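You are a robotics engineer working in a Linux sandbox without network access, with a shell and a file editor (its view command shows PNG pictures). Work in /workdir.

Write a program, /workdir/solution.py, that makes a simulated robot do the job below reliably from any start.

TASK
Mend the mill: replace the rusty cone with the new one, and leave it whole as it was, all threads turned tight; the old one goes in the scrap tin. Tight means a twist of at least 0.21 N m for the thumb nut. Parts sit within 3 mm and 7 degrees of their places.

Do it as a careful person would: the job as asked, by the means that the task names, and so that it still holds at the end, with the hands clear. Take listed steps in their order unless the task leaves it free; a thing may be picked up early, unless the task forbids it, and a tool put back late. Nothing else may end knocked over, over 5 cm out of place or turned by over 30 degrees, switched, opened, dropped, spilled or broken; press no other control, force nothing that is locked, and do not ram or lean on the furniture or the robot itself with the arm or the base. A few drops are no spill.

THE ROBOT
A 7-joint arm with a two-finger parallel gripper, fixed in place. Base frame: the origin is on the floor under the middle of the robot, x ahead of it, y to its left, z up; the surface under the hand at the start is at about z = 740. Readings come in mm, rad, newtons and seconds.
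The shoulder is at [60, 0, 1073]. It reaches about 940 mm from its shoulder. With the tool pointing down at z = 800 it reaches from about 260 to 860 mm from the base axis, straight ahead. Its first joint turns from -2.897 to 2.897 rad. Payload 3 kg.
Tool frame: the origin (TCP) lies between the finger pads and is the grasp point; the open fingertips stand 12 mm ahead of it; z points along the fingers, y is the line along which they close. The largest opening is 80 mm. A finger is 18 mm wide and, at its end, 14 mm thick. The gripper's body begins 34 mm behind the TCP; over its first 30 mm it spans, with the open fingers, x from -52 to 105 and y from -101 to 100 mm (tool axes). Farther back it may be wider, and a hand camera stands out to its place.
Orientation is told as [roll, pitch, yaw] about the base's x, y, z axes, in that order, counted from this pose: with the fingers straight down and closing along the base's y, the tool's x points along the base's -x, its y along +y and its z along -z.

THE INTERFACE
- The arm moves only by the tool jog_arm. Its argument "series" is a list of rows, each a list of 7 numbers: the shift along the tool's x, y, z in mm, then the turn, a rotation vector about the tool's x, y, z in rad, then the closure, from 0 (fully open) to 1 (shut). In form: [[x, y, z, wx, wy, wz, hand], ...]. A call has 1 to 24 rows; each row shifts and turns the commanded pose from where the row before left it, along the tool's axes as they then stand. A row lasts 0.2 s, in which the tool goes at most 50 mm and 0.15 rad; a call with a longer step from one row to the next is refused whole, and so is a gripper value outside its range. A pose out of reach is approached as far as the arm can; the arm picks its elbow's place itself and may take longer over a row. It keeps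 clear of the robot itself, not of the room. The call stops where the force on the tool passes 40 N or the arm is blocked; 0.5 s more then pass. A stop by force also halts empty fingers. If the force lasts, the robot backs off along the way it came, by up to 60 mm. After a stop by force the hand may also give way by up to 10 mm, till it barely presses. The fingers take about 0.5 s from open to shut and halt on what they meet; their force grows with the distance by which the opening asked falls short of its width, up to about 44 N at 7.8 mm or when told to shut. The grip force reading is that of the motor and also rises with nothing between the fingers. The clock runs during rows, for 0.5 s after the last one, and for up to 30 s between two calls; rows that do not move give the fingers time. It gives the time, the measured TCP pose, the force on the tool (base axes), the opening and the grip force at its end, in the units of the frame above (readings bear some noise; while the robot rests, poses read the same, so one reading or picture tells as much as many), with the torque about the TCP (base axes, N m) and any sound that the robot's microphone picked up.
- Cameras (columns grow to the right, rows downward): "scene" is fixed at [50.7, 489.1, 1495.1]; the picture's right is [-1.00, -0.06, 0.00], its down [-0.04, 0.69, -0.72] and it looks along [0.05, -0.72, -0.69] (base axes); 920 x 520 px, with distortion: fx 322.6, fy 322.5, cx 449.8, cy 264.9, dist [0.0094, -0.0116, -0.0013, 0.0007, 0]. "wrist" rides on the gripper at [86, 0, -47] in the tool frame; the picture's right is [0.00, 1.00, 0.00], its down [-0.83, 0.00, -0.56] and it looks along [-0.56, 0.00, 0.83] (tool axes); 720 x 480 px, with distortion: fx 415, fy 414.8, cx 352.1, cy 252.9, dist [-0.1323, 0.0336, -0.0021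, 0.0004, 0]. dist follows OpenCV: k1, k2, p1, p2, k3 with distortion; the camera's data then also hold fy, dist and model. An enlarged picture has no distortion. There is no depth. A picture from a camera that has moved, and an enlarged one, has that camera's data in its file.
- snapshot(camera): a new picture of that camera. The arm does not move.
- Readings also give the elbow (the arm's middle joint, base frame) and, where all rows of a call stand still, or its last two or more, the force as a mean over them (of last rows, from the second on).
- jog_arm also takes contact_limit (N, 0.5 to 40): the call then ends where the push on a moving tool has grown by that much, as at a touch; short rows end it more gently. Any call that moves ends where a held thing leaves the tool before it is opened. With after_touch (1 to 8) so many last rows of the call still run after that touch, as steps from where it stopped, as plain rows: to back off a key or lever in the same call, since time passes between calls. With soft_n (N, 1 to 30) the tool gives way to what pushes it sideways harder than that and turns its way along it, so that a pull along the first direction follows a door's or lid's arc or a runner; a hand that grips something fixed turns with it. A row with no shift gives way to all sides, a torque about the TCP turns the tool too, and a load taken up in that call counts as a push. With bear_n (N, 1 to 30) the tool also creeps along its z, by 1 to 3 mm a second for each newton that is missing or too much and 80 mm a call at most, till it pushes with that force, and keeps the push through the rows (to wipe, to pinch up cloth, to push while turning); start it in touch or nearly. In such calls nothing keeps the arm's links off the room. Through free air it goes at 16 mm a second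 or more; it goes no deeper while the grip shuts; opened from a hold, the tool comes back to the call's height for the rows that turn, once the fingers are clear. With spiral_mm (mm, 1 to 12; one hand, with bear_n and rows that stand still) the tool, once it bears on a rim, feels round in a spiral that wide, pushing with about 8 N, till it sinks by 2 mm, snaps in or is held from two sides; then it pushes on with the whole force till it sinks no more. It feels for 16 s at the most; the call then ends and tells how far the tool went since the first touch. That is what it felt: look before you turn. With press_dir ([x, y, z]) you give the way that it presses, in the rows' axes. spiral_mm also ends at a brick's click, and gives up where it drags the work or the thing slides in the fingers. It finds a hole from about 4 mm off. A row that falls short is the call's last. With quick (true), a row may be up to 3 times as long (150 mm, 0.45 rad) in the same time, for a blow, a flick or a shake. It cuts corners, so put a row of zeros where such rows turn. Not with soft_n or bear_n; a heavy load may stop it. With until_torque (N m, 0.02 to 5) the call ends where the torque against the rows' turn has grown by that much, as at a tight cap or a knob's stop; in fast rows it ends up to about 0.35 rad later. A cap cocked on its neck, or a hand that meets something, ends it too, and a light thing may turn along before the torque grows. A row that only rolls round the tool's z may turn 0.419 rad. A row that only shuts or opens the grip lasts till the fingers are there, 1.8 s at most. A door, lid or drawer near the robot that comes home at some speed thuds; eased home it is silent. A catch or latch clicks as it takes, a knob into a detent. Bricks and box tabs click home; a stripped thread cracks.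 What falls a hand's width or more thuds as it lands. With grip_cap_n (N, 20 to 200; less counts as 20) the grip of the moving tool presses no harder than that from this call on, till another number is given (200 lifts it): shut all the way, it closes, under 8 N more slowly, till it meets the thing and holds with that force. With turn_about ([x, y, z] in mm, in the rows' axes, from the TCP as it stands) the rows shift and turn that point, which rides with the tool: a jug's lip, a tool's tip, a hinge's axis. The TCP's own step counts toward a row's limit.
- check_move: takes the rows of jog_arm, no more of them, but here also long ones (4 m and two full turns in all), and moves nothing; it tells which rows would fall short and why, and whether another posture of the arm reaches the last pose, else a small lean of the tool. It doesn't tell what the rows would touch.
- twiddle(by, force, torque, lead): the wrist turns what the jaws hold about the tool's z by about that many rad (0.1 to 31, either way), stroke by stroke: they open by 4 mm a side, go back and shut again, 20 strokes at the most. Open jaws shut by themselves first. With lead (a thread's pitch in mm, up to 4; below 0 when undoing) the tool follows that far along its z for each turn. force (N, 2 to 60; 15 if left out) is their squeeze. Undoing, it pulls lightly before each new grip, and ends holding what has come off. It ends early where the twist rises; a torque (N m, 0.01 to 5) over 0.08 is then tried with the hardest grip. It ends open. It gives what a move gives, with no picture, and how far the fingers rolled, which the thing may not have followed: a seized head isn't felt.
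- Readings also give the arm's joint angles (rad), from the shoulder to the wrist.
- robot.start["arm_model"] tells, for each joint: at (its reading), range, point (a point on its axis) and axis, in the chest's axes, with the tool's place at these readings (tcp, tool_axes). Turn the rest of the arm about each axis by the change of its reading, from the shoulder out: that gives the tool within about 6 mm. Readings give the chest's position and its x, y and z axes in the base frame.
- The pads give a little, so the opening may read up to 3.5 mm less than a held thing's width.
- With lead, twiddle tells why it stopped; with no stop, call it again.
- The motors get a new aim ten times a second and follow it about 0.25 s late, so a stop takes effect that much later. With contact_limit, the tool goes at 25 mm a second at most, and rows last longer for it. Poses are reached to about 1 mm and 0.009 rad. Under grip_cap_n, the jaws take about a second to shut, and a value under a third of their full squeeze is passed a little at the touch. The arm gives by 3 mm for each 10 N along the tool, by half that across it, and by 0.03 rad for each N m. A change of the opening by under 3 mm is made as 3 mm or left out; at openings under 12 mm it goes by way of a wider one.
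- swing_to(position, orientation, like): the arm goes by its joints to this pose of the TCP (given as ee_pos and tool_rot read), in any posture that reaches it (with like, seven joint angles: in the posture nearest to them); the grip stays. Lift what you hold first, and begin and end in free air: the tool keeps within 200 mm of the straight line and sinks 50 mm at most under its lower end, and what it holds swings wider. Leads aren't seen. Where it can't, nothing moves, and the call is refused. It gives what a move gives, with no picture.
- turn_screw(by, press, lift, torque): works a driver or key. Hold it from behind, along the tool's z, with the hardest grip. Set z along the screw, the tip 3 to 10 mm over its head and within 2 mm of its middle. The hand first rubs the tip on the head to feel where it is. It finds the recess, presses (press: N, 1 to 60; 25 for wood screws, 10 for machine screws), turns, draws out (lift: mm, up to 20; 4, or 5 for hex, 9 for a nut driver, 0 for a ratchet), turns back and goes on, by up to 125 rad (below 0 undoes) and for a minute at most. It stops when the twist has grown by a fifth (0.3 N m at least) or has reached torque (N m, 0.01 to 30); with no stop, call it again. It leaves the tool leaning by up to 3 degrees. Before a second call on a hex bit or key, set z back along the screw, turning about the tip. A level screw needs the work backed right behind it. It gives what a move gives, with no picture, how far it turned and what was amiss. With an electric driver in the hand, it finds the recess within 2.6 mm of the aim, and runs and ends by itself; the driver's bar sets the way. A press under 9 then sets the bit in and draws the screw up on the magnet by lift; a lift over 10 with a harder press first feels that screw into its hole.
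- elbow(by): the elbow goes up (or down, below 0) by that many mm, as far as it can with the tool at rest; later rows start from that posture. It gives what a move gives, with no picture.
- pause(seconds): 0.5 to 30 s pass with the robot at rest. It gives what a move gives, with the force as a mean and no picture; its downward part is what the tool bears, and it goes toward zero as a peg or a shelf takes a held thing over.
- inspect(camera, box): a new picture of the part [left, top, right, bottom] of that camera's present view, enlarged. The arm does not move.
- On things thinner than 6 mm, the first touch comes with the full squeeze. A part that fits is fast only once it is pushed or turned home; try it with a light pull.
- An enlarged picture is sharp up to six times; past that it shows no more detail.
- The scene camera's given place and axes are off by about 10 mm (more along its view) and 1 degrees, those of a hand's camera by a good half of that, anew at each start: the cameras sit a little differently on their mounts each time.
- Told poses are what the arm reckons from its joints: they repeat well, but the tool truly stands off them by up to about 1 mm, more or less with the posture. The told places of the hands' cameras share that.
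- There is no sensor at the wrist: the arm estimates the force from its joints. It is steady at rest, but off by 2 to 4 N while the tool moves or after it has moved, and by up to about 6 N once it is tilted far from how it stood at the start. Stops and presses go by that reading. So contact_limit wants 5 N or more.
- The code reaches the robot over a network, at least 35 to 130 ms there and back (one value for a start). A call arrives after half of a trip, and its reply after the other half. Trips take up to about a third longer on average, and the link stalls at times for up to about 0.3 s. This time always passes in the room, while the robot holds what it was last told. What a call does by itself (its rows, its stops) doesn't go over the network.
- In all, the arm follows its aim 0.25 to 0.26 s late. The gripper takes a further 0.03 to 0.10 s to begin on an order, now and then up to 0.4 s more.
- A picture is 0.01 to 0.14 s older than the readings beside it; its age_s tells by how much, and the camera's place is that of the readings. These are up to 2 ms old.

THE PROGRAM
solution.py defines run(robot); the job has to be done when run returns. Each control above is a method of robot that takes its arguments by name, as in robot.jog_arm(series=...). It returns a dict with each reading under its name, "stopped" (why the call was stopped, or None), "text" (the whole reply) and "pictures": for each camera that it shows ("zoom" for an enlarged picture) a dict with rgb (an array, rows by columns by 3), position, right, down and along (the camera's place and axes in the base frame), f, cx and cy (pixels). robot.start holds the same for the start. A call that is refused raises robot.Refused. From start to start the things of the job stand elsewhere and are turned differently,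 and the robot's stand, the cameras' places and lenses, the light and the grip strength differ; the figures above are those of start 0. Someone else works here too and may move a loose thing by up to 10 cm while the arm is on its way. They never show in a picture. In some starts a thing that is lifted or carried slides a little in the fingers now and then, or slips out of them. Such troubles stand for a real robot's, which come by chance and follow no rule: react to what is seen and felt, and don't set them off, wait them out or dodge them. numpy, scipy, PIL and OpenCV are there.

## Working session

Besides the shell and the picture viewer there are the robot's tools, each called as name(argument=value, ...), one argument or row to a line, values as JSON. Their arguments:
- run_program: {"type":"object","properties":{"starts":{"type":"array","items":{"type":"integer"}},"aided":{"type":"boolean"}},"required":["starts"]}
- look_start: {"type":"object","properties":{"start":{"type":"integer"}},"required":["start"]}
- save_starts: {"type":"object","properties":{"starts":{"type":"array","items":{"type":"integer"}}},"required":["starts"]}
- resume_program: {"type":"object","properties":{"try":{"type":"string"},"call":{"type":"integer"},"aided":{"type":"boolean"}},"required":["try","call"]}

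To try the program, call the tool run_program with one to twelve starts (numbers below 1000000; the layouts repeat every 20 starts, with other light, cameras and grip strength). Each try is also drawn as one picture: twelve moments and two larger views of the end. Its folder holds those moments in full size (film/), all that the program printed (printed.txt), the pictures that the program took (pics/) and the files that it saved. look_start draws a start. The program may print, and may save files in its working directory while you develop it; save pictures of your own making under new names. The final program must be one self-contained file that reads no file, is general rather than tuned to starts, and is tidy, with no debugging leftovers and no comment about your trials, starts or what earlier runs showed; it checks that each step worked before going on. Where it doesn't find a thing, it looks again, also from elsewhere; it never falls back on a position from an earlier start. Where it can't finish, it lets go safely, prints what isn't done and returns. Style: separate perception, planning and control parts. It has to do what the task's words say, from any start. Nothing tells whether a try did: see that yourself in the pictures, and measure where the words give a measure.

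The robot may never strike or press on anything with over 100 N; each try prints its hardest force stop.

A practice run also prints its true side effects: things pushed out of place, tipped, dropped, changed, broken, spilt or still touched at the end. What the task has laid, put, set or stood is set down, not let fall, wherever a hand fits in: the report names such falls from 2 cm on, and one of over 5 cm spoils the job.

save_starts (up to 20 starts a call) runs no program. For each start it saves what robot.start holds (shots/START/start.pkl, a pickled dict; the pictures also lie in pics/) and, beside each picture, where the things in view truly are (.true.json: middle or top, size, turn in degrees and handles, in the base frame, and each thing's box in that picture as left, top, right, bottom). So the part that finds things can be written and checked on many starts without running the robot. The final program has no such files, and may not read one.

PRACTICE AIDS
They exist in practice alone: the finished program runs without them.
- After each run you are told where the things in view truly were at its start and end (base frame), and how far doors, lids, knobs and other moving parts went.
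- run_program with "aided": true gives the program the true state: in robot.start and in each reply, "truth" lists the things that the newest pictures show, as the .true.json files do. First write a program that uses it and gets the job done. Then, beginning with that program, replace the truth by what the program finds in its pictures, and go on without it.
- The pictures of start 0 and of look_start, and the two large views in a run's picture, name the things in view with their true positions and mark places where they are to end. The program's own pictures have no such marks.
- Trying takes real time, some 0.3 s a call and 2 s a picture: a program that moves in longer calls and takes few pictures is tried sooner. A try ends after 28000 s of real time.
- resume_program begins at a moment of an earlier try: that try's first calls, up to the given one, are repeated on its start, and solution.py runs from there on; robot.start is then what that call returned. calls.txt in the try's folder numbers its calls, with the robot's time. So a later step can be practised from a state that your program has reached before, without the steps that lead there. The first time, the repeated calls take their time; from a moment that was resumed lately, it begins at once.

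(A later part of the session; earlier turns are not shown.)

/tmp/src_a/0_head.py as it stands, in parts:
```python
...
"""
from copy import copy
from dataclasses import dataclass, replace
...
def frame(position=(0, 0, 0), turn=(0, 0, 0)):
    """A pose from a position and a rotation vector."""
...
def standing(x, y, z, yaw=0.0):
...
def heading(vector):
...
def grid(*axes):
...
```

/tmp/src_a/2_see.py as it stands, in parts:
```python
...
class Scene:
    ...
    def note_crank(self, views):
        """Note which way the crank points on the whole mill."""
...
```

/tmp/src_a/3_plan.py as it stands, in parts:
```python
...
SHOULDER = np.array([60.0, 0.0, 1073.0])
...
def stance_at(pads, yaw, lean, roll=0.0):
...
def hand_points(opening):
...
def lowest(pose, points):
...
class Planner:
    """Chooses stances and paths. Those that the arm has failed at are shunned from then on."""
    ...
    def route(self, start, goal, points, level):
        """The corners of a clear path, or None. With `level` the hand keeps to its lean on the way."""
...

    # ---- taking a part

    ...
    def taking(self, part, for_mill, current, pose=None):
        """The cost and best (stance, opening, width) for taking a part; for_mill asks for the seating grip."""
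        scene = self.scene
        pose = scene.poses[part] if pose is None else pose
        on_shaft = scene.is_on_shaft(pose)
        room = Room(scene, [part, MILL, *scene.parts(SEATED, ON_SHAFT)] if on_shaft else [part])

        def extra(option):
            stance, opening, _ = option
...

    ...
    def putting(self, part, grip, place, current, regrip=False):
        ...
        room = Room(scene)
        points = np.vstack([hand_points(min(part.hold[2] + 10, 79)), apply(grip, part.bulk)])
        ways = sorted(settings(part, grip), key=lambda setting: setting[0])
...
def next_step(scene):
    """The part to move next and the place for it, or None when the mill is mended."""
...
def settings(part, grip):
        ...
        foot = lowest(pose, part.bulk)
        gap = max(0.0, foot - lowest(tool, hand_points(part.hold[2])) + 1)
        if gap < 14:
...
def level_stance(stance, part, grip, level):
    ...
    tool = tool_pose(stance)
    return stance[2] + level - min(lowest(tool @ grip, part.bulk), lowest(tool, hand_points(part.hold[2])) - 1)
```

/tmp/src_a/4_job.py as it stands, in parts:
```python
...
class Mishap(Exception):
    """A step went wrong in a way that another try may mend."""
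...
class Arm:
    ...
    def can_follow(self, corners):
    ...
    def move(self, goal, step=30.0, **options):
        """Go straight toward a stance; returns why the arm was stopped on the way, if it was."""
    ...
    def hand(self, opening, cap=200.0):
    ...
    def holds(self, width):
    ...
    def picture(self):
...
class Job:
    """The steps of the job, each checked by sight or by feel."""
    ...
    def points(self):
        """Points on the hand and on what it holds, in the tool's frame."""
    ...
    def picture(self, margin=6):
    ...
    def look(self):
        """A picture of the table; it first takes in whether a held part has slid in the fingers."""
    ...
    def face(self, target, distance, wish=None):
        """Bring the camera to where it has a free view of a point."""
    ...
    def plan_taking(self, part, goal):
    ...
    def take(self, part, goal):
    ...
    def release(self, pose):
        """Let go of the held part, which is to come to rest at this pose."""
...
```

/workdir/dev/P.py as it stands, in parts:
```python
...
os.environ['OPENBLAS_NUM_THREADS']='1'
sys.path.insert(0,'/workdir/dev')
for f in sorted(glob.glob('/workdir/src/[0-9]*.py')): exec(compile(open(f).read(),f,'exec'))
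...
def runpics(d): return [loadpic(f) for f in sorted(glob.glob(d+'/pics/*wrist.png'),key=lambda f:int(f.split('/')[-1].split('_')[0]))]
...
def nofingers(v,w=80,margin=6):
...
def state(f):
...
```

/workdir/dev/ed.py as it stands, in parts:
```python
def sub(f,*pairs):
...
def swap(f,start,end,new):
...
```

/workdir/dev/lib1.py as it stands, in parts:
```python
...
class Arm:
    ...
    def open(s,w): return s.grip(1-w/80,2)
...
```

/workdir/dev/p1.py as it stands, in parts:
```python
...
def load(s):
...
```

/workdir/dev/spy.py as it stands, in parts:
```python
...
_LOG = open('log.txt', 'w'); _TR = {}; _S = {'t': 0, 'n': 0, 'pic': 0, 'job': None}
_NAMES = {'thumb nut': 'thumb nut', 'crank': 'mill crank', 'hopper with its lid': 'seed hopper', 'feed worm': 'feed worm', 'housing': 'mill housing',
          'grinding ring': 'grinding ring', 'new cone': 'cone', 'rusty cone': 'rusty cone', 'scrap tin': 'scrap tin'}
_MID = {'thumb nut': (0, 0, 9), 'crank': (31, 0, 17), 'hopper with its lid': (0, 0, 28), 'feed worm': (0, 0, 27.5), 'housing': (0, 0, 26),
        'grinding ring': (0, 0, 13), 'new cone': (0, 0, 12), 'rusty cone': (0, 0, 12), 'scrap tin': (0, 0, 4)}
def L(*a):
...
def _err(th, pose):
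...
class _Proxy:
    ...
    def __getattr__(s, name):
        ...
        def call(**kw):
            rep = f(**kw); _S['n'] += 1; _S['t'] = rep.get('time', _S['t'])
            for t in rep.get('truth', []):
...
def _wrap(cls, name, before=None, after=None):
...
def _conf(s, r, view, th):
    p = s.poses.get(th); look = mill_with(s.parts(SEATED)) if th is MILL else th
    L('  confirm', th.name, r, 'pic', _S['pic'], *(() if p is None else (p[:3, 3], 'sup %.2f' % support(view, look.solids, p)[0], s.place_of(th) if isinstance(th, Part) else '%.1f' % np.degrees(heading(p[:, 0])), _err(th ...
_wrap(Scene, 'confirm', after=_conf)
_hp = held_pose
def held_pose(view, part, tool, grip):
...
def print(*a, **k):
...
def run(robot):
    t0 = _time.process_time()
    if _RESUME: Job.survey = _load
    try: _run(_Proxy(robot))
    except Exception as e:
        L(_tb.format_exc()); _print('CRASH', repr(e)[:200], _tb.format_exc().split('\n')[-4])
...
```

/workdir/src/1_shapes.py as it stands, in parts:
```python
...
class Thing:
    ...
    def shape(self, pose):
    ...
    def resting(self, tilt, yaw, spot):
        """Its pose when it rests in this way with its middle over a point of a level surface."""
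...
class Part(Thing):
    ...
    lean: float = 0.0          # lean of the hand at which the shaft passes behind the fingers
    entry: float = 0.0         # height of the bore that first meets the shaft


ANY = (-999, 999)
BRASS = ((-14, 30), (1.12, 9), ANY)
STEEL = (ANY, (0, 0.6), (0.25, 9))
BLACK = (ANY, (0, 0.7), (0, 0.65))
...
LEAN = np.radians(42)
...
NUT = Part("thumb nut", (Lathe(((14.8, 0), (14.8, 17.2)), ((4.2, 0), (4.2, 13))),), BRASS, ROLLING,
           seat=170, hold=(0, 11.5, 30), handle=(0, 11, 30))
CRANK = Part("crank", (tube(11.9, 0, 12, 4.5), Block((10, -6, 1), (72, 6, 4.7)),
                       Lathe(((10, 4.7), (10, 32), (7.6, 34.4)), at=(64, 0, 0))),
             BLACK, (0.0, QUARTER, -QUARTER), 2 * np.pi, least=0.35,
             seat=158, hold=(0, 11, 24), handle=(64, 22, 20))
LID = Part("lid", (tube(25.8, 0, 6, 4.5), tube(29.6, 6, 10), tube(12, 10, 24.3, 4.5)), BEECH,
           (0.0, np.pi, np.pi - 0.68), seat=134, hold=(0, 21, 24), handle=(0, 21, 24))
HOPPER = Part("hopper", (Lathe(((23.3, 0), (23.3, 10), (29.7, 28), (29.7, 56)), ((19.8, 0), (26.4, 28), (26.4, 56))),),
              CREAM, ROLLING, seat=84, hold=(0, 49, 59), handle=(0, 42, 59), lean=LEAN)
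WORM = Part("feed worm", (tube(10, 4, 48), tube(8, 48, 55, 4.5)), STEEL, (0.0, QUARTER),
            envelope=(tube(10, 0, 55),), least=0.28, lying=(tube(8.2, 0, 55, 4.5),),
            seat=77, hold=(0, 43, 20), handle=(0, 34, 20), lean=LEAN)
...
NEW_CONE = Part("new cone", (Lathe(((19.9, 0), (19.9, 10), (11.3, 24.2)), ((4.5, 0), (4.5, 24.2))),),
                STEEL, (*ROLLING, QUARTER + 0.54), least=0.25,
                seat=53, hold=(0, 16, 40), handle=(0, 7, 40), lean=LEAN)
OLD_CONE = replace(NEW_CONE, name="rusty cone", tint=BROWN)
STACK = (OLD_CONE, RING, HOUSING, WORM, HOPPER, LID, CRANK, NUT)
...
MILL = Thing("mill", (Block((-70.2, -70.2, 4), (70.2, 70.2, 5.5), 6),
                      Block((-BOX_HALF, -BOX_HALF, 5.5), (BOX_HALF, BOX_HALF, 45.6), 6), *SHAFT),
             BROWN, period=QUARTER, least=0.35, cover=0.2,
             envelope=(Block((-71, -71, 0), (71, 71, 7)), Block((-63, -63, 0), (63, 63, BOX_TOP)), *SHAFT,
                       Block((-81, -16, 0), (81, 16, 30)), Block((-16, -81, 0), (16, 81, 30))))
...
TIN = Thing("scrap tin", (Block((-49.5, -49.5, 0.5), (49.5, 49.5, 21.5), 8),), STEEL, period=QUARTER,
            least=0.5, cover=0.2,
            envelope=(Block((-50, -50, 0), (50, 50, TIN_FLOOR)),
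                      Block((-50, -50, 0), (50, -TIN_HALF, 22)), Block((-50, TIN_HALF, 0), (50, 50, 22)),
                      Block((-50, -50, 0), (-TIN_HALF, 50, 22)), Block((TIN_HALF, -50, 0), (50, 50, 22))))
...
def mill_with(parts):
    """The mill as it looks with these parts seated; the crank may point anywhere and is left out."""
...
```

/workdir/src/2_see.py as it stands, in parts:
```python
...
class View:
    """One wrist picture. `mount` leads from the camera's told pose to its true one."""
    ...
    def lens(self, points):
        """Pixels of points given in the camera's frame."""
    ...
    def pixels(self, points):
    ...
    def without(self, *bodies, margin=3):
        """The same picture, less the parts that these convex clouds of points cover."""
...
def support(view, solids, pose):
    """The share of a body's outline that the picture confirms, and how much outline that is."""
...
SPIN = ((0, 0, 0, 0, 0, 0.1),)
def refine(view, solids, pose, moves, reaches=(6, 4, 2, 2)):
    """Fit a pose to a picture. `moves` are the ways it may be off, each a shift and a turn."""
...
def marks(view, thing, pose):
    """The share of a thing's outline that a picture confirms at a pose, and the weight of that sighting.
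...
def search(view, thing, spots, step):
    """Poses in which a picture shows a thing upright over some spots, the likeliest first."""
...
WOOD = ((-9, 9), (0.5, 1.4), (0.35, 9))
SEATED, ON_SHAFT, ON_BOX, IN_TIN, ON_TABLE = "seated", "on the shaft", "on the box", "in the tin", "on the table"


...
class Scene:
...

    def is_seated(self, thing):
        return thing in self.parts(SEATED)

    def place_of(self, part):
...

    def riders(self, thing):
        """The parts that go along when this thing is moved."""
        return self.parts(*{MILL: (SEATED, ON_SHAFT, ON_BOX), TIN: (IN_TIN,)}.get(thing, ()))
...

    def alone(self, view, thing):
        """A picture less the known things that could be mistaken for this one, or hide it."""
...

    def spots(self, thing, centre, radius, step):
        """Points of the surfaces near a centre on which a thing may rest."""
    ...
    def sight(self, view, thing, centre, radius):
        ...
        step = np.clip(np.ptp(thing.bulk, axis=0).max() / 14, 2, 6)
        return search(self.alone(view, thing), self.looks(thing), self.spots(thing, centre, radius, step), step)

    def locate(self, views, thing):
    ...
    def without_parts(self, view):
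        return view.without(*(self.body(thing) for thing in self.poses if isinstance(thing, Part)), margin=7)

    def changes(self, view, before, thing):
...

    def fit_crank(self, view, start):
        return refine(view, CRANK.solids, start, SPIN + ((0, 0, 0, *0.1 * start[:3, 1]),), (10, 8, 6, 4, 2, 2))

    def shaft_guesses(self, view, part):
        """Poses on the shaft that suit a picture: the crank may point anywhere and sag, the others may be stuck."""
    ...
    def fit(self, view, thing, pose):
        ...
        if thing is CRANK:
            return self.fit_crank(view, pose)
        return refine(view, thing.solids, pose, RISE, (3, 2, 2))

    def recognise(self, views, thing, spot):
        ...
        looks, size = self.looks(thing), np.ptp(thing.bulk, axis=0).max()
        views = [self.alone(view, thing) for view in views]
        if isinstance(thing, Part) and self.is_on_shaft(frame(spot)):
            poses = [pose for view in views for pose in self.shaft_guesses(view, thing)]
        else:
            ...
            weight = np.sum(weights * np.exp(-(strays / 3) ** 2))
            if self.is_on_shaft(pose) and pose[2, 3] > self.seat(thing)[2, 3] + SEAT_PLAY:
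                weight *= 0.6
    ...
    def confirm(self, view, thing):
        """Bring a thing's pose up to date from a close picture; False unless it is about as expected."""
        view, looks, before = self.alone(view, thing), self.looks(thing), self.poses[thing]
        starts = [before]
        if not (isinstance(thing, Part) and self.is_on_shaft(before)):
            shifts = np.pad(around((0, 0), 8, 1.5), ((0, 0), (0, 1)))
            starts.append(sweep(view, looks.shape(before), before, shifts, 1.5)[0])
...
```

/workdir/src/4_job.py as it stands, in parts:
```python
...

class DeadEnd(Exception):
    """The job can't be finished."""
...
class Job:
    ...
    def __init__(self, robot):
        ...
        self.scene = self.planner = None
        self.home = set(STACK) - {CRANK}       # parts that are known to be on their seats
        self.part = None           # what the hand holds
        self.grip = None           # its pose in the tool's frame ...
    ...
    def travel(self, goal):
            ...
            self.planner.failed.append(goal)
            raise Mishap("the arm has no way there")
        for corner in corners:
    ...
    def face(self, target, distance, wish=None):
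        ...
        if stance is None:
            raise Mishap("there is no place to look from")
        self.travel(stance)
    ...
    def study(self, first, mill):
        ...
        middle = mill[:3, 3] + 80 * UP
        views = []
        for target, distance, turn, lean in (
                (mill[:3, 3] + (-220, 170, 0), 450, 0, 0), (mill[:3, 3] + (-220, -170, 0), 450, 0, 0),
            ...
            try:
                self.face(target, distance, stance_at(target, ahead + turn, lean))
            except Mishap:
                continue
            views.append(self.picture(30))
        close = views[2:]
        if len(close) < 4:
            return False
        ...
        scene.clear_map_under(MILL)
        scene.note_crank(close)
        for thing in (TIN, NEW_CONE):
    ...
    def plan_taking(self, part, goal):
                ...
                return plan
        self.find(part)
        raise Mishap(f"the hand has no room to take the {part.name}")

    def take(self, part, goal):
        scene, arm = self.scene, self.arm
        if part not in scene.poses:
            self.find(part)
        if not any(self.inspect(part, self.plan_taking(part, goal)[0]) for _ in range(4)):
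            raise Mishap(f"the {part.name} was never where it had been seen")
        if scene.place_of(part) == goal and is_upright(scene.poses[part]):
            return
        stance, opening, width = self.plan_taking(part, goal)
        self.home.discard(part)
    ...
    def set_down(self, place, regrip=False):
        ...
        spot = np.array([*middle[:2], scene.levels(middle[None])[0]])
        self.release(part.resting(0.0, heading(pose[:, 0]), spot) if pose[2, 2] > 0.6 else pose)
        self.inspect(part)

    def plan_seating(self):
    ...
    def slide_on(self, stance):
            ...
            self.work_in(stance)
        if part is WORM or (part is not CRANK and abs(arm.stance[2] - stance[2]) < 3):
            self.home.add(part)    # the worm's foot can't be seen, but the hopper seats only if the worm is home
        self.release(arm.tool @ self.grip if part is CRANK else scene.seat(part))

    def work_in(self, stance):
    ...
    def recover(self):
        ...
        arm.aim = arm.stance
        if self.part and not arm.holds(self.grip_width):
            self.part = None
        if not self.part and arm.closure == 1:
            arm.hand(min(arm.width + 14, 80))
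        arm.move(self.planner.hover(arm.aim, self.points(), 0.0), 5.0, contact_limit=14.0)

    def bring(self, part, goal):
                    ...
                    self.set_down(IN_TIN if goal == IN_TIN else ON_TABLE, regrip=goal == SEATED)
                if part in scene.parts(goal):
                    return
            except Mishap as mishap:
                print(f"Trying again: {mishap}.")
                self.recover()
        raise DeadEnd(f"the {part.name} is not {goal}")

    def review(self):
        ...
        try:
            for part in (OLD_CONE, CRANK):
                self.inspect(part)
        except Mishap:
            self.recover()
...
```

```bash
cd /workdir; grep -h "  lower" runs/027_start[1789]/log.txt | awk '{k=$4" "$5; if ($5 ~ /^-?[0-9]/) k=$4; a[k]=a[k]" "$NF} END{for(k in a) print k, a[k]}'; cat > /tmp/e3.py <<'EOF'
import sys; sys.path.insert(0,'/workdir/dev')
from ed import *
sub('1_shapes.py',
('hold=(0, 21, 24), handle=(0, 21, 24))','hold=(0, 21, 24), handle=(0, 8, 59))'),
('''    entry: float = 0.0         # height of the bore that first meets the shaft
''','''    entry: float = 0.0         # height of the bore that first meets the shaft

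    @property
    def girth(self):
        return max(self.hold[2], self.handle[2])
'''))
swap('2_see.py','    def alone(','    def spots(','''    def alone(self, view, thing, spot):
        """A picture less the parts that could hide a thing at a spot, or be mistaken for it."""
        if self.is_shaft_spot(thing, spot):
            others = [part for part in self.parts(SEATED, ON_SHAFT) if part.seat > thing.seat]
        else:
            others = set(self.parts(*PLACES)) - {thing, *self.riders(thing)}
        return view.without(*map(self.body, others))

''')
sub('2_see.py',
('''SEATED, ON_SHAFT, ON_BOX, IN_TIN, ON_TABLE = "seated", "on the shaft", "on the box", "in the tin", "on the table"
''','''PLACES = "seated", "on the shaft", "on the box", "in the tin", "on the table"
SEATED, ON_SHAFT, ON_BOX, IN_TIN, ON_TABLE = PLACES
'''),
('''    def is_seated(self, thing):
        return thing in self.parts(SEATED)
''','''    def is_shaft_spot(self, thing, spot):
        return isinstance(thing, Part) and self.is_on_shaft(frame(spot))

    def spot_of(self, thing):
        """The point to look at for a thing: its middle, or the shaft where it is on that."""
        middle, pose = self.middle(thing), self.poses[thing]
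        return np.array([*pose[:2, 3], middle[2]]) if self.is_on_shaft(pose) else middle
'''),
('''    def riders(self, thing):
''','''    def is_at(self, part, place):
        return part in self.parts(place) and (place == IN_TIN or is_upright(self.poses[part]))

    def riders(self, thing):
'''),
('''        return search(self.alone(view, thing), self.looks(thing), self.spots(thing, centre, radius, step), step)
''','''        view = view.without(*(self.body(other) for other in self.poses if other not in (thing, MILL)))
        return search(view, thing, self.spots(thing, centre, radius, step), step)
'''),
('''        return view.without(*(self.body(thing) for thing in self.poses if isinstance(thing, Part)), margin=7)
''','''        return view.without(*map(self.body, self.parts(*PLACES)), margin=7)
'''),
('''        views = [self.alone(view, thing) for view in views]
        if isinstance(thing, Part) and self.is_on_shaft(frame(spot)):
''','''        views = [self.alone(view, thing, spot) for view in views]
        on_shaft = self.is_shaft_spot(thing, spot)
        if on_shaft:
'''),
('''            if self.is_on_shaft(pose) and pose[2, 3] >''','''            if on_shaft and pose[2, 3] >'''),
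('''        view, looks, before = self.alone(view, thing), self.looks(thing), self.poses[thing]
        starts = [before]
        if not (isinstance(thing, Part) and self.is_on_shaft(before)):
''','''        spot, looks, before = self.spot_of(thing), self.looks(thing), self.poses[thing]
        view = self.alone(view, thing, spot)
        starts = [before]
        if not self.is_shaft_spot(thing, spot):
'''),
('''    def fit_crank(self, view, start):
        return refine(view, CRANK.solids, start, SPIN + ((0, 0, 0, *0.1 * start[:3, 1]),), (10, 8, 6, 4, 2, 2))

''',''),
('''            return self.fit_crank(view, pose)
''','''            return refine(view, CRANK.solids, pose, SPIN + ((0, 0, 0, *0.1 * pose[:3, 1]),), (10, 8, 6, 4, 2, 2))
'''))
sub('3_plan.py',
('hand_points(min(part.hold[2] + 10, 79))','hand_points(min(part.girth + 10, 79))'),
('lowest(tool, hand_points(part.hold[2])) + 1)','lowest(tool, hand_points(part.girth)) + 1)'),
('lowest(tool, hand_points(part.hold[2])) - 1)','lowest(tool, hand_points(part.girth)) - 1)'))
swap('4_job.py','        scene.note_crank(close)','    # ---- taking a part','''        crank = scene.spot_of(CRANK)
        if not (scene.recognise(close, CRANK, crank) or self.examine(CRANK, crank)):
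            raise DeadEnd("the crank was not found")
        scene.crank_turn += scene.crank_error()
        for thing in (TIN, NEW_CONE):
            scene.locate([first, *views], thing)
            if thing not in scene.poses:
                self.find(thing)
            scene.clear_map_under(thing)
        self.references = [(stance, scene.without_parts(view)) for stance, view in zip(stances, [first, *views])]
        return True

    def examine(self, thing, spot):
        """Look at a spot from three sides; True if the thing is there."""
        views = []
        for turn, lean in ((-1.3, LEAN), (-0.7, 0), (1.0, 0)):
            with suppress(NoWay):
                wish = stance_at(spot, heading(spot - SHOULDER) + turn, lean)
                self.face(spot, 220 if isinstance(thing, Part) else 320, wish)
                views.append(self.look())
        return len(views) > 1 and self.scene.recognise(views, thing, spot)

    def suspects(self, thing, last):
        """Go about and yield spots where a missing thing may be, beginning near its last place.

        They are where the table has changed since the survey, or else where something looks like it."""
        scene = self.scene

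        def distance(reference):
            view = reference[1]
            return np.linalg.norm(view.pixels(np.array([*last[:2], scene.table])) - view.centre)

        for stance, before in sorted(self.references, key=distance):
            with suppress(NoWay):
                self.travel(stance)
                yield from scene.changes(self.look(), before, thing)[:2]
        if thing in (TIN, NEW_CONE):
            spots = scene.poses[MILL][:3, 3] + grid((-250, 50), (-400, -130, 130, 400), (0,))
            for spot in sorted(spots, key=lambda spot: np.linalg.norm(spot - last)):
                with suppress(NoWay):
                    self.face(spot, 380, stance_at(spot, heading(spot - SHOULDER) - 1.4, LEAN))
                    yield from map(thing.middle, scene.sight(self.look(), thing, spot, 230)[:1])

    def find(self, thing):
        """Look hard for a thing: where it was last seen, and then all over the table."""
        scene = self.scene
        last, tried = self.arm.stance[:3], []
        if thing in scene.poses:
            last = scene.spot_of(thing)
            if self.examine(thing, last) or thing in self.home:
                return
            if isinstance(thing, Part):
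                del scene.poses[thing]
        for spot in self.suspects(thing, last):
            if all(np.linalg.norm(spot - other) > 20 for other in tried):
                tried.append(spot)
                if self.examine(thing, spot):
                    return
        raise DeadEnd(f"the {thing.name} was not found")

    def check(self, thing, view):
        """Bring a thing's pose up to date, finding it anew if need be; True if it was as expected."""
        as_expected = self.scene.confirm(view, thing)
        if not as_expected:
            self.find(thing)
        return as_expected

    def inspect(self, part, wish=None):
        """Take a close look at a part, and at the mill if it is on that.

        The height of a part on the shaft shows only from the side; one that is known to be home isn't doubted."""
        scene = self.scene
        at_mill = scene.is_on_shaft(scene.poses[part])
        trusted = part in self.home and part is not CRANK
        if at_mill and not trusted:
            wish = (self.arm.aim if wish is None else wish) * [1, 1, 1, 1, 0, 0]
        self.face(scene.middle(part), 230 if at_mill else 190, wish)
        view = self.look()
        if at_mill:
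            self.check(MILL, view)
        if not trusted:
            self.check(part, view)

''')
sub('0_head.py',('from copy import copy','from contextlib import suppress\nfrom copy import copy'))
sub('4_job.py',
('''class DeadEnd(Exception):''','''class NoWay(Mishap):
    """A move can't be made, and wasn't begun."""


class DeadEnd(Exception):'''),
('raise Mishap("the arm has no way there")','raise NoWay("the arm has no way there")'),
('raise Mishap("there is no place to look from")','raise NoWay("there is no place to look from")'),
('''        self.home = set(STACK) - {CRANK}       # parts that are known to be on their seats
''','''        self.references = []       # the survey's stances and pictures
        self.home = set(STACK)     # parts that are known to be on their seats
'''),
('''        views = []
        for target, distance, turn, lean in (''','''        stances, views = [self.arm.aim], []
        for target, distance, turn, lean in ('''),
('''            try:
                self.face(target, distance, stance_at(target, ahead + turn, lean))
            except Mishap:
                continue
            views.append(self.picture(30))
''','''            with suppress(Mishap):
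                self.face(target, distance, stance_at(target, ahead + turn, lean))
                stances.append(self.arm.aim)
                views.append(self.picture(30))
'''),
('''        if not any(self.inspect(part, self.plan_taking(part, goal)[0]) for _ in range(4)):
            raise Mishap(f"the {part.name} was never where it had been seen")
        if scene.place_of(part) == goal and is_upright(scene.poses[part]):
            return
''','''        elif doubt and not scene.is_on_shaft(scene.poses[part]):
            self.find(part)
        else:
            self.inspect(part, self.plan_taking(part, goal)[0])
        if scene.is_at(part, goal):
            return
'''),
('''    def take(self, part, goal):
''','''    def take(self, part, goal, doubt):
        """Take a part after a fresh look, a hard one if there is doubt, unless it is at its goal."""
'''),
('''        self.find(part)
        raise Mishap(f"the hand has no room''','''        raise Mishap(f"the hand has no room'''),
('''        self.release(part.resting(0.0, heading(pose[:, 0]), spot) if pose[2, 2] > 0.6 else pose)
        self.inspect(part)
''','''        if is_upright(pose):
            self.release(part.resting(0.0, heading(pose[:, 0]), spot))
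            self.inspect(part)
        else:
            self.release(pose)
            self.find(part)
'''),
('''        if part is WORM or (part is not CRANK and abs(arm.stance[2] - stance[2]) < 3):
            self.home.add(part)    # the worm's foot can't be seen, but the hopper seats only if the worm is home
        self.release(arm.tool @ self.grip if part is CRANK else scene.seat(part))
''','''        if part is WORM or abs(arm.stance[2] - stance[2]) < 3:
            self.home.add(part)    # the worm's foot can't be seen, but the lid seats only if the worm is home
        self.release(standing(*scene.seat(part)[:3, 3], heading((arm.tool @ self.grip)[:, 0])))
'''),
('''        if self.part and not arm.holds(self.grip_width):
            self.part = None
''','''        if self.part and not arm.holds(self.grip_width):
            if self.scene.is_on_shaft(arm.tool @ self.grip):
                self.scene.poses[self.part] = self.scene.seat(self.part)
            self.part = None
'''),
('''        scene = self.scene
        for _ in range(9):
            try:
                if not self.part:
                    self.take(part, goal)
''','''        doubt = False
        for _ in range(8):
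            try:
                if not self.part:
                    self.take(part, goal, doubt)
                doubt = False
'''),
('''                if part in scene.parts(goal):
                    return
''','''                if self.scene.is_at(part, goal):
                    return
'''),
('''                print(f"Trying again: {mishap}.")
''','''                print(f"Trying again: {mishap}.")
                doubt = True
'''),
('''            for part in (OLD_CONE, CRANK):
                self.inspect(part)
''','''            self.inspect(OLD_CONE)
            self.inspect(NUT)
            self.find(CRANK)
'''))
EOF
python3 /tmp/e3.py
python3 - <<'EOF'
s=open('/workdir/dev/spy.py').read()
s=s.replace("'hopper with its lid': 'seed hopper'","'hopper': 'seed hopper', 'lid': 'hopper lid'").replace("'hopper with its lid': (0, 0, 28)","'hopper': (0, 0, 28), 'lid': (0, 0, 12)")
s=s.replace("'sup %.2f' % support(view, look.solids, p)[0]","'sup %.2f' % support(s.alone(view, th, s.spot_of(th)), look.shape(p), p)[0]")
s=s.replace("_hp = held_pose","""def _rec(s, r, views, th, spot):
    p = s.poses.get(th) if r else None; t = _TR.get(_NAMES.get(th.name))
    L('  recognise', th.name, r, 'pics', _S['pic'] - len(views) + 1, len(views), 'spot', spot, *(('true', t['centre'], t['tilt'], t['yaw']) if t else ()), *(() if p is None else ('sup', np.array([100 * marks(s.alone(v, th, spot), s.looks(th), s.fit(v, th, p))[0] for v in views]).round(), s.place_of(th) if isinstance(th, Part) else '', _err(th, p))))
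    _pk.dump(({t.name: p for t, p in _S['poses'].items()}, s.corner, np.packbits(s.bare), s.crank_turn, _S['job'].mount, th.name, spot, _S['pic'], len(views), t), open('rec%d.pkl' % _S['pic'], 'wb'))
_wrap(Scene, 'recognise', lambda s, *a: _S.update(poses=dict(s.poses)), _rec)
def _chg(s, r, view, before, th):
    t = _TR.get(_NAMES.get(th.name)); k = [b for _, b in _S['job'].references].index(before)
    L('  changes', th.name, 'pic', _S['pic'], 'ref', k + 1, [tuple(int(v) for v in p) for p in r[:4]], 'true', t and t['centre'])
    _pk.dump(({t.name: p for t, p in s.poses.items()}, s.corner, np.packbits(s.bare), s.crank_turn, _S['job'].mount, th.name, k + 1, _S['pic'], t), open('chg%d.pkl' % _S['pic'], 'wb'))
_wrap(Scene, 'changes', after=_chg)
_hp = held_pose""")
s=s.replace("""    if _RESUME: Job.survey = _load
""","""    if _RESUME:
        Job.survey = _load
""")
s=s.replace("            rep = f(**kw); _S['n'] += 1;","            if _S['n'] > _S.get('limit', 1100): raise KeyboardInterrupt('call limit')\n            rep = f(**kw); _S['n'] += 1;").replace("except Exception as e:","except (Exception, KeyboardInterrupt) as e:")
open('/workdir/dev/spy.py','w').write(s)
open('/workdir/dev/drop.py','w').write('''
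# ---- dev: let go of parts in mid-carry, to practise finding them
import os as _os
_RNG = np.random.default_rng(int.from_bytes(_os.urandom(4), 'little'))
_DROPS = {'n': 0, 'which': set(_RNG.choice(np.arange(1, 17), 3, replace=False).tolist())}
_S['limit'] = 900
_travel = Job.travel
def _bring_count(s, *a): _DROPS['n'] += 1
_wrap(Job, 'bring', _bring_count)
def travel(s, goal):
    if s.part and _DROPS['n'] in _DROPS['which']:
        corners = s.planner.route(s.arm.aim, goal, s.points(), level=True)
        if corners is not None and s.arm.can_follow(corners):
            _DROPS['which'].discard(_DROPS['n'])
            ends = [s.arm.aim, *corners]; lens = np.array([np.linalg.norm((b - a)[:3]) for a, b in zip(ends, ends[1:])]); d = _RNG.uniform(0.1, 0.9) * lens.sum()
            for a, b, l in zip(ends, ends[1:], lens):
                if d < l: s.arm.move(a + (b - a) * d / l); break
                if l > 1: s.arm.move(b)
                d -= l
            L('DROP', s.part.name, s.arm.stance[:3]); s.arm.hand(min(s.arm.width + 9, 80)); raise Mishap('dropped')
    _travel(s, goal)
Job.travel = travel
''')
EOF
dev/mk.sh dev/spy.py dev/drop.py; python3 -m pyflakes solution.py 2>&1 | head
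```

```text
new cone  -0.7 0.9 16.7 16.9 1.5
hopper with  0.0 0.1 -0.1 -0.0 0.1 0.3 -1.3 0.4
feed worm  0.1 -0.1 -0.5 -0.1 -0.1 0.2 -0.4 0.2
grinding ring  0.2 -0.0 0.1 -0.4 0.3 1.1 -1.8 0.3
thumb nut  -0.9 0.8 0.3 -0.1 0.4
crank  -1.6 0.0 -1.7 1.0 -1.3 -0.7 -1.4 0.1
rusty cone  0.1 -3.3 1.4 1.6
housing  0.4 0.1 -0.3 -0.4 -0.9 3.7 -0.3 0.8
python3.13: No module named pyflakes
```

```bash
cd /workdir; for f in runs/027_start[1789]/log.txt; do grep -B5 -A5 "lower new cone 16\|lower housing 3.7" $f | cut -c1-175; done | head -40
```

```text
 596.0 #242      . jog_arm 4 {'contact_limit': 9.0} [709.4, 122.6, 944.8] [0.007, 0.729, -1.554] F [-0.8, -1.5, -0.1] w 39.4 g 25.3   
 598.5 #243      . jog_arm 10 {'contact_limit': 6.0} [709.7, 122.4, 934.3] [0.007, 0.729, -1.554] F [-2.9, -1.7, 0.9] w 39.4 g 25.3   
 603.7 #244      . jog_arm 23 {'contact_limit': 8.0} [710.0, 121.9, 828.1] [0.009, 0.729, -1.554] F [1.3, -1.4, 0.5] w 39.4 g 25.9   
 604.7 #245      . jog_arm 2 {'contact_limit': 14.0} [709.6, 122.2, 828.5] [0.12, 0.717, -1.48] F [0.4, -3.2, 0.9] w 39.4 g 25.5   
 605.8 #246      . jog_arm 3 {'contact_limit': 8.0} [709.5, 122.2, 828.0] [0.124, 0.719, -1.477] F [-1.7, -0.8, 0.5] w 39.4 g 25.3 stopped in row 3: the force on the tool chan
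 605.8 #246   lower new cone 16.7
 607.0 #247      . jog_arm 2 {'grip_cap_n': 200.0} [709.7, 122.3, 828.3] [0.124, 0.719, -1.477] F [-1.5, -0.7, 1.8] w 53.3 g 0.1   
 610.9 #248      . jog_arm 16 {'contact_limit': 14.0} [710.2, 122.0, 902.3] [0.124, 0.717, -1.476] F [-1.1, -0.4, 1.4] w 53.3 g 0.0   
 613.1 #250      . jog_arm 7  [703.7, 150.3, 959.6] [0.0, 0.0, -1.297] F [-0.9, -2.3, 2.0] w 53.3 g 0.1   
 613.1 #251   confirm mill True pic 46 [710.4 125.2 739.9] sup 0.70 90.1 
 613.1 #251   confirm new cone True pic 46 [710.4 125.2 792.9] sup 0.35 seated err [-0.6  0.2 -0.1] tilt 0/0 yaw 127.0/90
 553.2 #222      . jog_arm 4 {'contact_limit': 9.0} [660.8, 223.5, 945.9] [0.007, 0.723, -0.773] F [0.5, 2.2, 0.1] w 39.4 g 28.8   
 555.8 #223      . jog_arm 10 {'contact_limit': 6.0} [660.7, 223.3, 934.8] [0.007, 0.723, -0.773] F [2.0, 2.6, -1.2] w 39.4 g 28.9   
 561.0 #224      . jog_arm 23 {'contact_limit': 8.0} [661.4, 223.9, 829.1] [0.007, 0.723, -0.773] F [-0.1, 1.6, -1.9] w 39.4 g 29.4   
 561.9 #225      . jog_arm 2 {'contact_limit': 14.0} [660.6, 223.4, 828.9] [0.122, 0.721, -0.695] F [-1.1, 1.0, -3.4] w 39.5 g 29.4   
 563.0 #226      . jog_arm 3 {'contact_limit': 8.0} [660.6, 223.5, 828.5] [0.124, 0.721, -0.693] F [0.3, 1.7, -0.8] w 39.5 g 29.2 stopped in row 3: the force on the tool chang
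 563.0 #226   lower new cone 16.9
 564.2 #227      . jog_arm 2 {'grip_cap_n': 200.0} [660.8, 223.5, 828.8] [0.124, 0.721, -0.693] F [0.7, 1.9, 0.7] w 53.5 g 0.1   
 568.2 #228      . jog_arm 17 {'contact_limit': 14.0} [660.2, 222.9, 903.9] [0.122, 0.721, -0.695] F [0.7, 1.3, -0.1] w 53.5 g 0.0   
 570.5 #230      . jog_arm 7  [640.2, 242.7, 958.7] [0.005, 0.002, -0.773] F [-1.8, 0.1, 0.1] w 53.5 g 0.1   
 570.5 #231   confirm mill True pic 42 [659.6 225.5 739.9] sup 0.69 90.4 
 570.5 #231   confirm new cone True pic 42 [659.6 225.5 792.9] sup 0.39 seated err [-0.4  0.5 -0.1] tilt 0/0 yaw -43.0/90
--
 636.2 #277      . jog_arm 8 {'contact_limit': 9.0} [660.5, 223.0, 954.7] [-0.016, 0.731, -1.047] F [0.8, 2.2, 0.2] w 37.0 g 28.8   
 637.4 #278      . jog_arm 3 {'contact_limit': 9.0} [661.3, 221.7, 950.3] [-0.014, 0.73, -1.047] F [0.1, 2.1, -0.7] w 37.0 g 28.9   
 640.0 #279      . jog_arm 10 {'contact_limit': 6.0} [661.0, 222.3, 939.1] [-0.014, 0.73, -1.047] F [2.4, 2.3, -0.4] w 37.0 g 29.5   
 644.3 #280      . jog_arm 19 {'contact_limit': 8.0} [659.9, 221.7, 852.5] [-0.014, 0.73, -1.047] F [-0.3, 0.6, 0.4] w 37.0 g 29.4   
 646.6 #281      . jog_arm 13 {'contact_limit': 6.0} [660.5, 222.3, 847.1] [-0.005, 0.73, -1.042] F [1.0, 1.5, 0.0] w 37.0 g 29.4 stopped in row 9: the force on the tool chang
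 646.6 #281   lower housing 3.7
 647.8 #282      . jog_arm 2 {'grip_cap_n': 200.0} [660.5, 222.3, 847.1] [-0.007, 0.73, -1.042] F [0.7, 1.5, -0.7] w 50.9 g 0.0   
 651.0 #283      . jog_arm 13 {'contact_limit': 14.0} [660.1, 222.0, 905.0] [-0.007, 0.73, -1.042] F [1.0, 1.8, -1.9] w 50.9 g 0.0   
 653.2 #285      . jog_arm 7  [646.4, 246.8, 968.7] [0.002, 0.0, -1.042] F [-0.2, 0.3, -1.2] w 50.9 g 0.0   
 653.2 #286   confirm mill True pic 50 [659.6 225.1 739.9] sup 0.75 90.4 
 653.2 #286   confirm housing True pic 50 [659.6 225.1 787.9] sup 0.69 seated err [ 0.6  0.1 -0.1] tilt 0/0 yaw -93.0/90
```

```bash
cd /workdir; cat > /tmp/w.py <<'EOF'
import sys; sys.path.insert(0,'/workdir/dev')
from P import *
import pickle
def st(f):
    d=list(pickle.load(open(f,'rb'))); p=d[0].pop('hopper with its lid'); d[0]['hopper']=p; d[0]['lid']=p@frame((0,0,50)); pickle.dump(d,open('/tmp/s.pkl','wb')); return state('/tmp/s.pkl')
pics=runpics('/workdir/runs/027_start5'); fs=sorted(glob.glob('/workdir/runs/027_start5/state*.pkl'),key=lambda f:int(f.split('state')[1][:-4]))
sc,mount=st(fs[3]); del sc.poses[WORM]
V=lambda n:nofingers(View(pics[n],mount),30)
t=time.time(); print(sc.recognise([V(n) for n in (25,26,35)],WORM,np.array([520,270,750.])),sc.middle(WORM),time.time()-t,[sc.confirm(V(n),WORM) for n in (25,26,35)])
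del sc.poses[WORM]
print(sc.recognise([V(n) for n in (29,31,32)],WORM,np.array([600,247,750.])), sc.recognise([V(n) for n in (24,28,30)],WORM,np.array([645,270,798.])), sc.recognise([V(n) for n in (24,28,30)],WORM,np.array([660,225,840.])))
t=time.time(); print(sc.changes(V(24),V(5),WORM),time.time()-t)
sc,mount=st(fs[0]); t=time.time(); print(sc.recognise([nofingers(View(pics[n],mount)) for n in range(4,10)],CRANK,sc.spot_of(CRANK)),np.degrees(heading(sc.poses[CRANK][:,0])),time.time()-t, sc.place_of(CRANK))
views=[nofingers(View(pics[n],mount)) for n in range(1,10)]
print([round(support(v,mill_with(STACK).solids,sc.poses[MILL])[0],2) for v in views])
for th in (TIN,NEW_CONE): p=sc.poses.pop(th); t=time.time(); sc.locate(views,th); print(sc.poses[th][:3,3],p[:3,3],time.time()-t)
print(next_step(sc)[0].name)
for p in (LID,HOPPER): print(Planner(sc).taking(p,False,stance_at((560,200,1050),0.5,0)))
EOF
python3 /tmp/w.py
```

```text
True [513.9  275.55 749.89] 2.202620267868042 [True, True, True]
True True False
[array([965.92, 189.43, 749.89]), array([686.69, 177.02, 797.89]), array([455.43,  16.58, 749.89]), array([759.92,  30.69, 749.89]), array([685.18,  17.62, 749.89]), array([715.5 , 427.77, 749.89]), array([827.23, 170.71, 749.89]), array([514.33, 274.48, 749.89]), array([857.06, 444.05, 749.89]), array([861.41, 341.21, 749.89]), array([606.34, 224.22, 797.89]), array([415.95, 124.48, 749.89]), array([611.87,  76.14, 749.89]), array([ 403.57, -100.57,  749.89]), array([794.61, 133.56, 749.89]), array([992.05, 199.12, 749.89])] 0.5504677295684814
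True -90.6164693600423 5.353447437286377 seated
[np.float64(0.61), np.float64(0.67), np.float64(0.58), np.float64(0.69), np.float64(0.76), np.float64(0.66), np.float64(0.6), np.float64(0.7), np.float64(0.72)]
[858.24 391.76 739.89] [857.25 392.57 739.89] 11.971160888671875
[710.44  79.85 739.89] [710.44  79.85 739.89] 5.271439790725708
thumb nut
(np.float64(0.0058273511754551865), (array([660.8 , 225.15, 894.89,   0.52,   0.  ,   0.  ]), 42, 24))
(np.float64(0.3882685878699088), (array([660.8 , 225.15, 872.89,   1.57,   0.73,   0.  ]), 77, 59))
```

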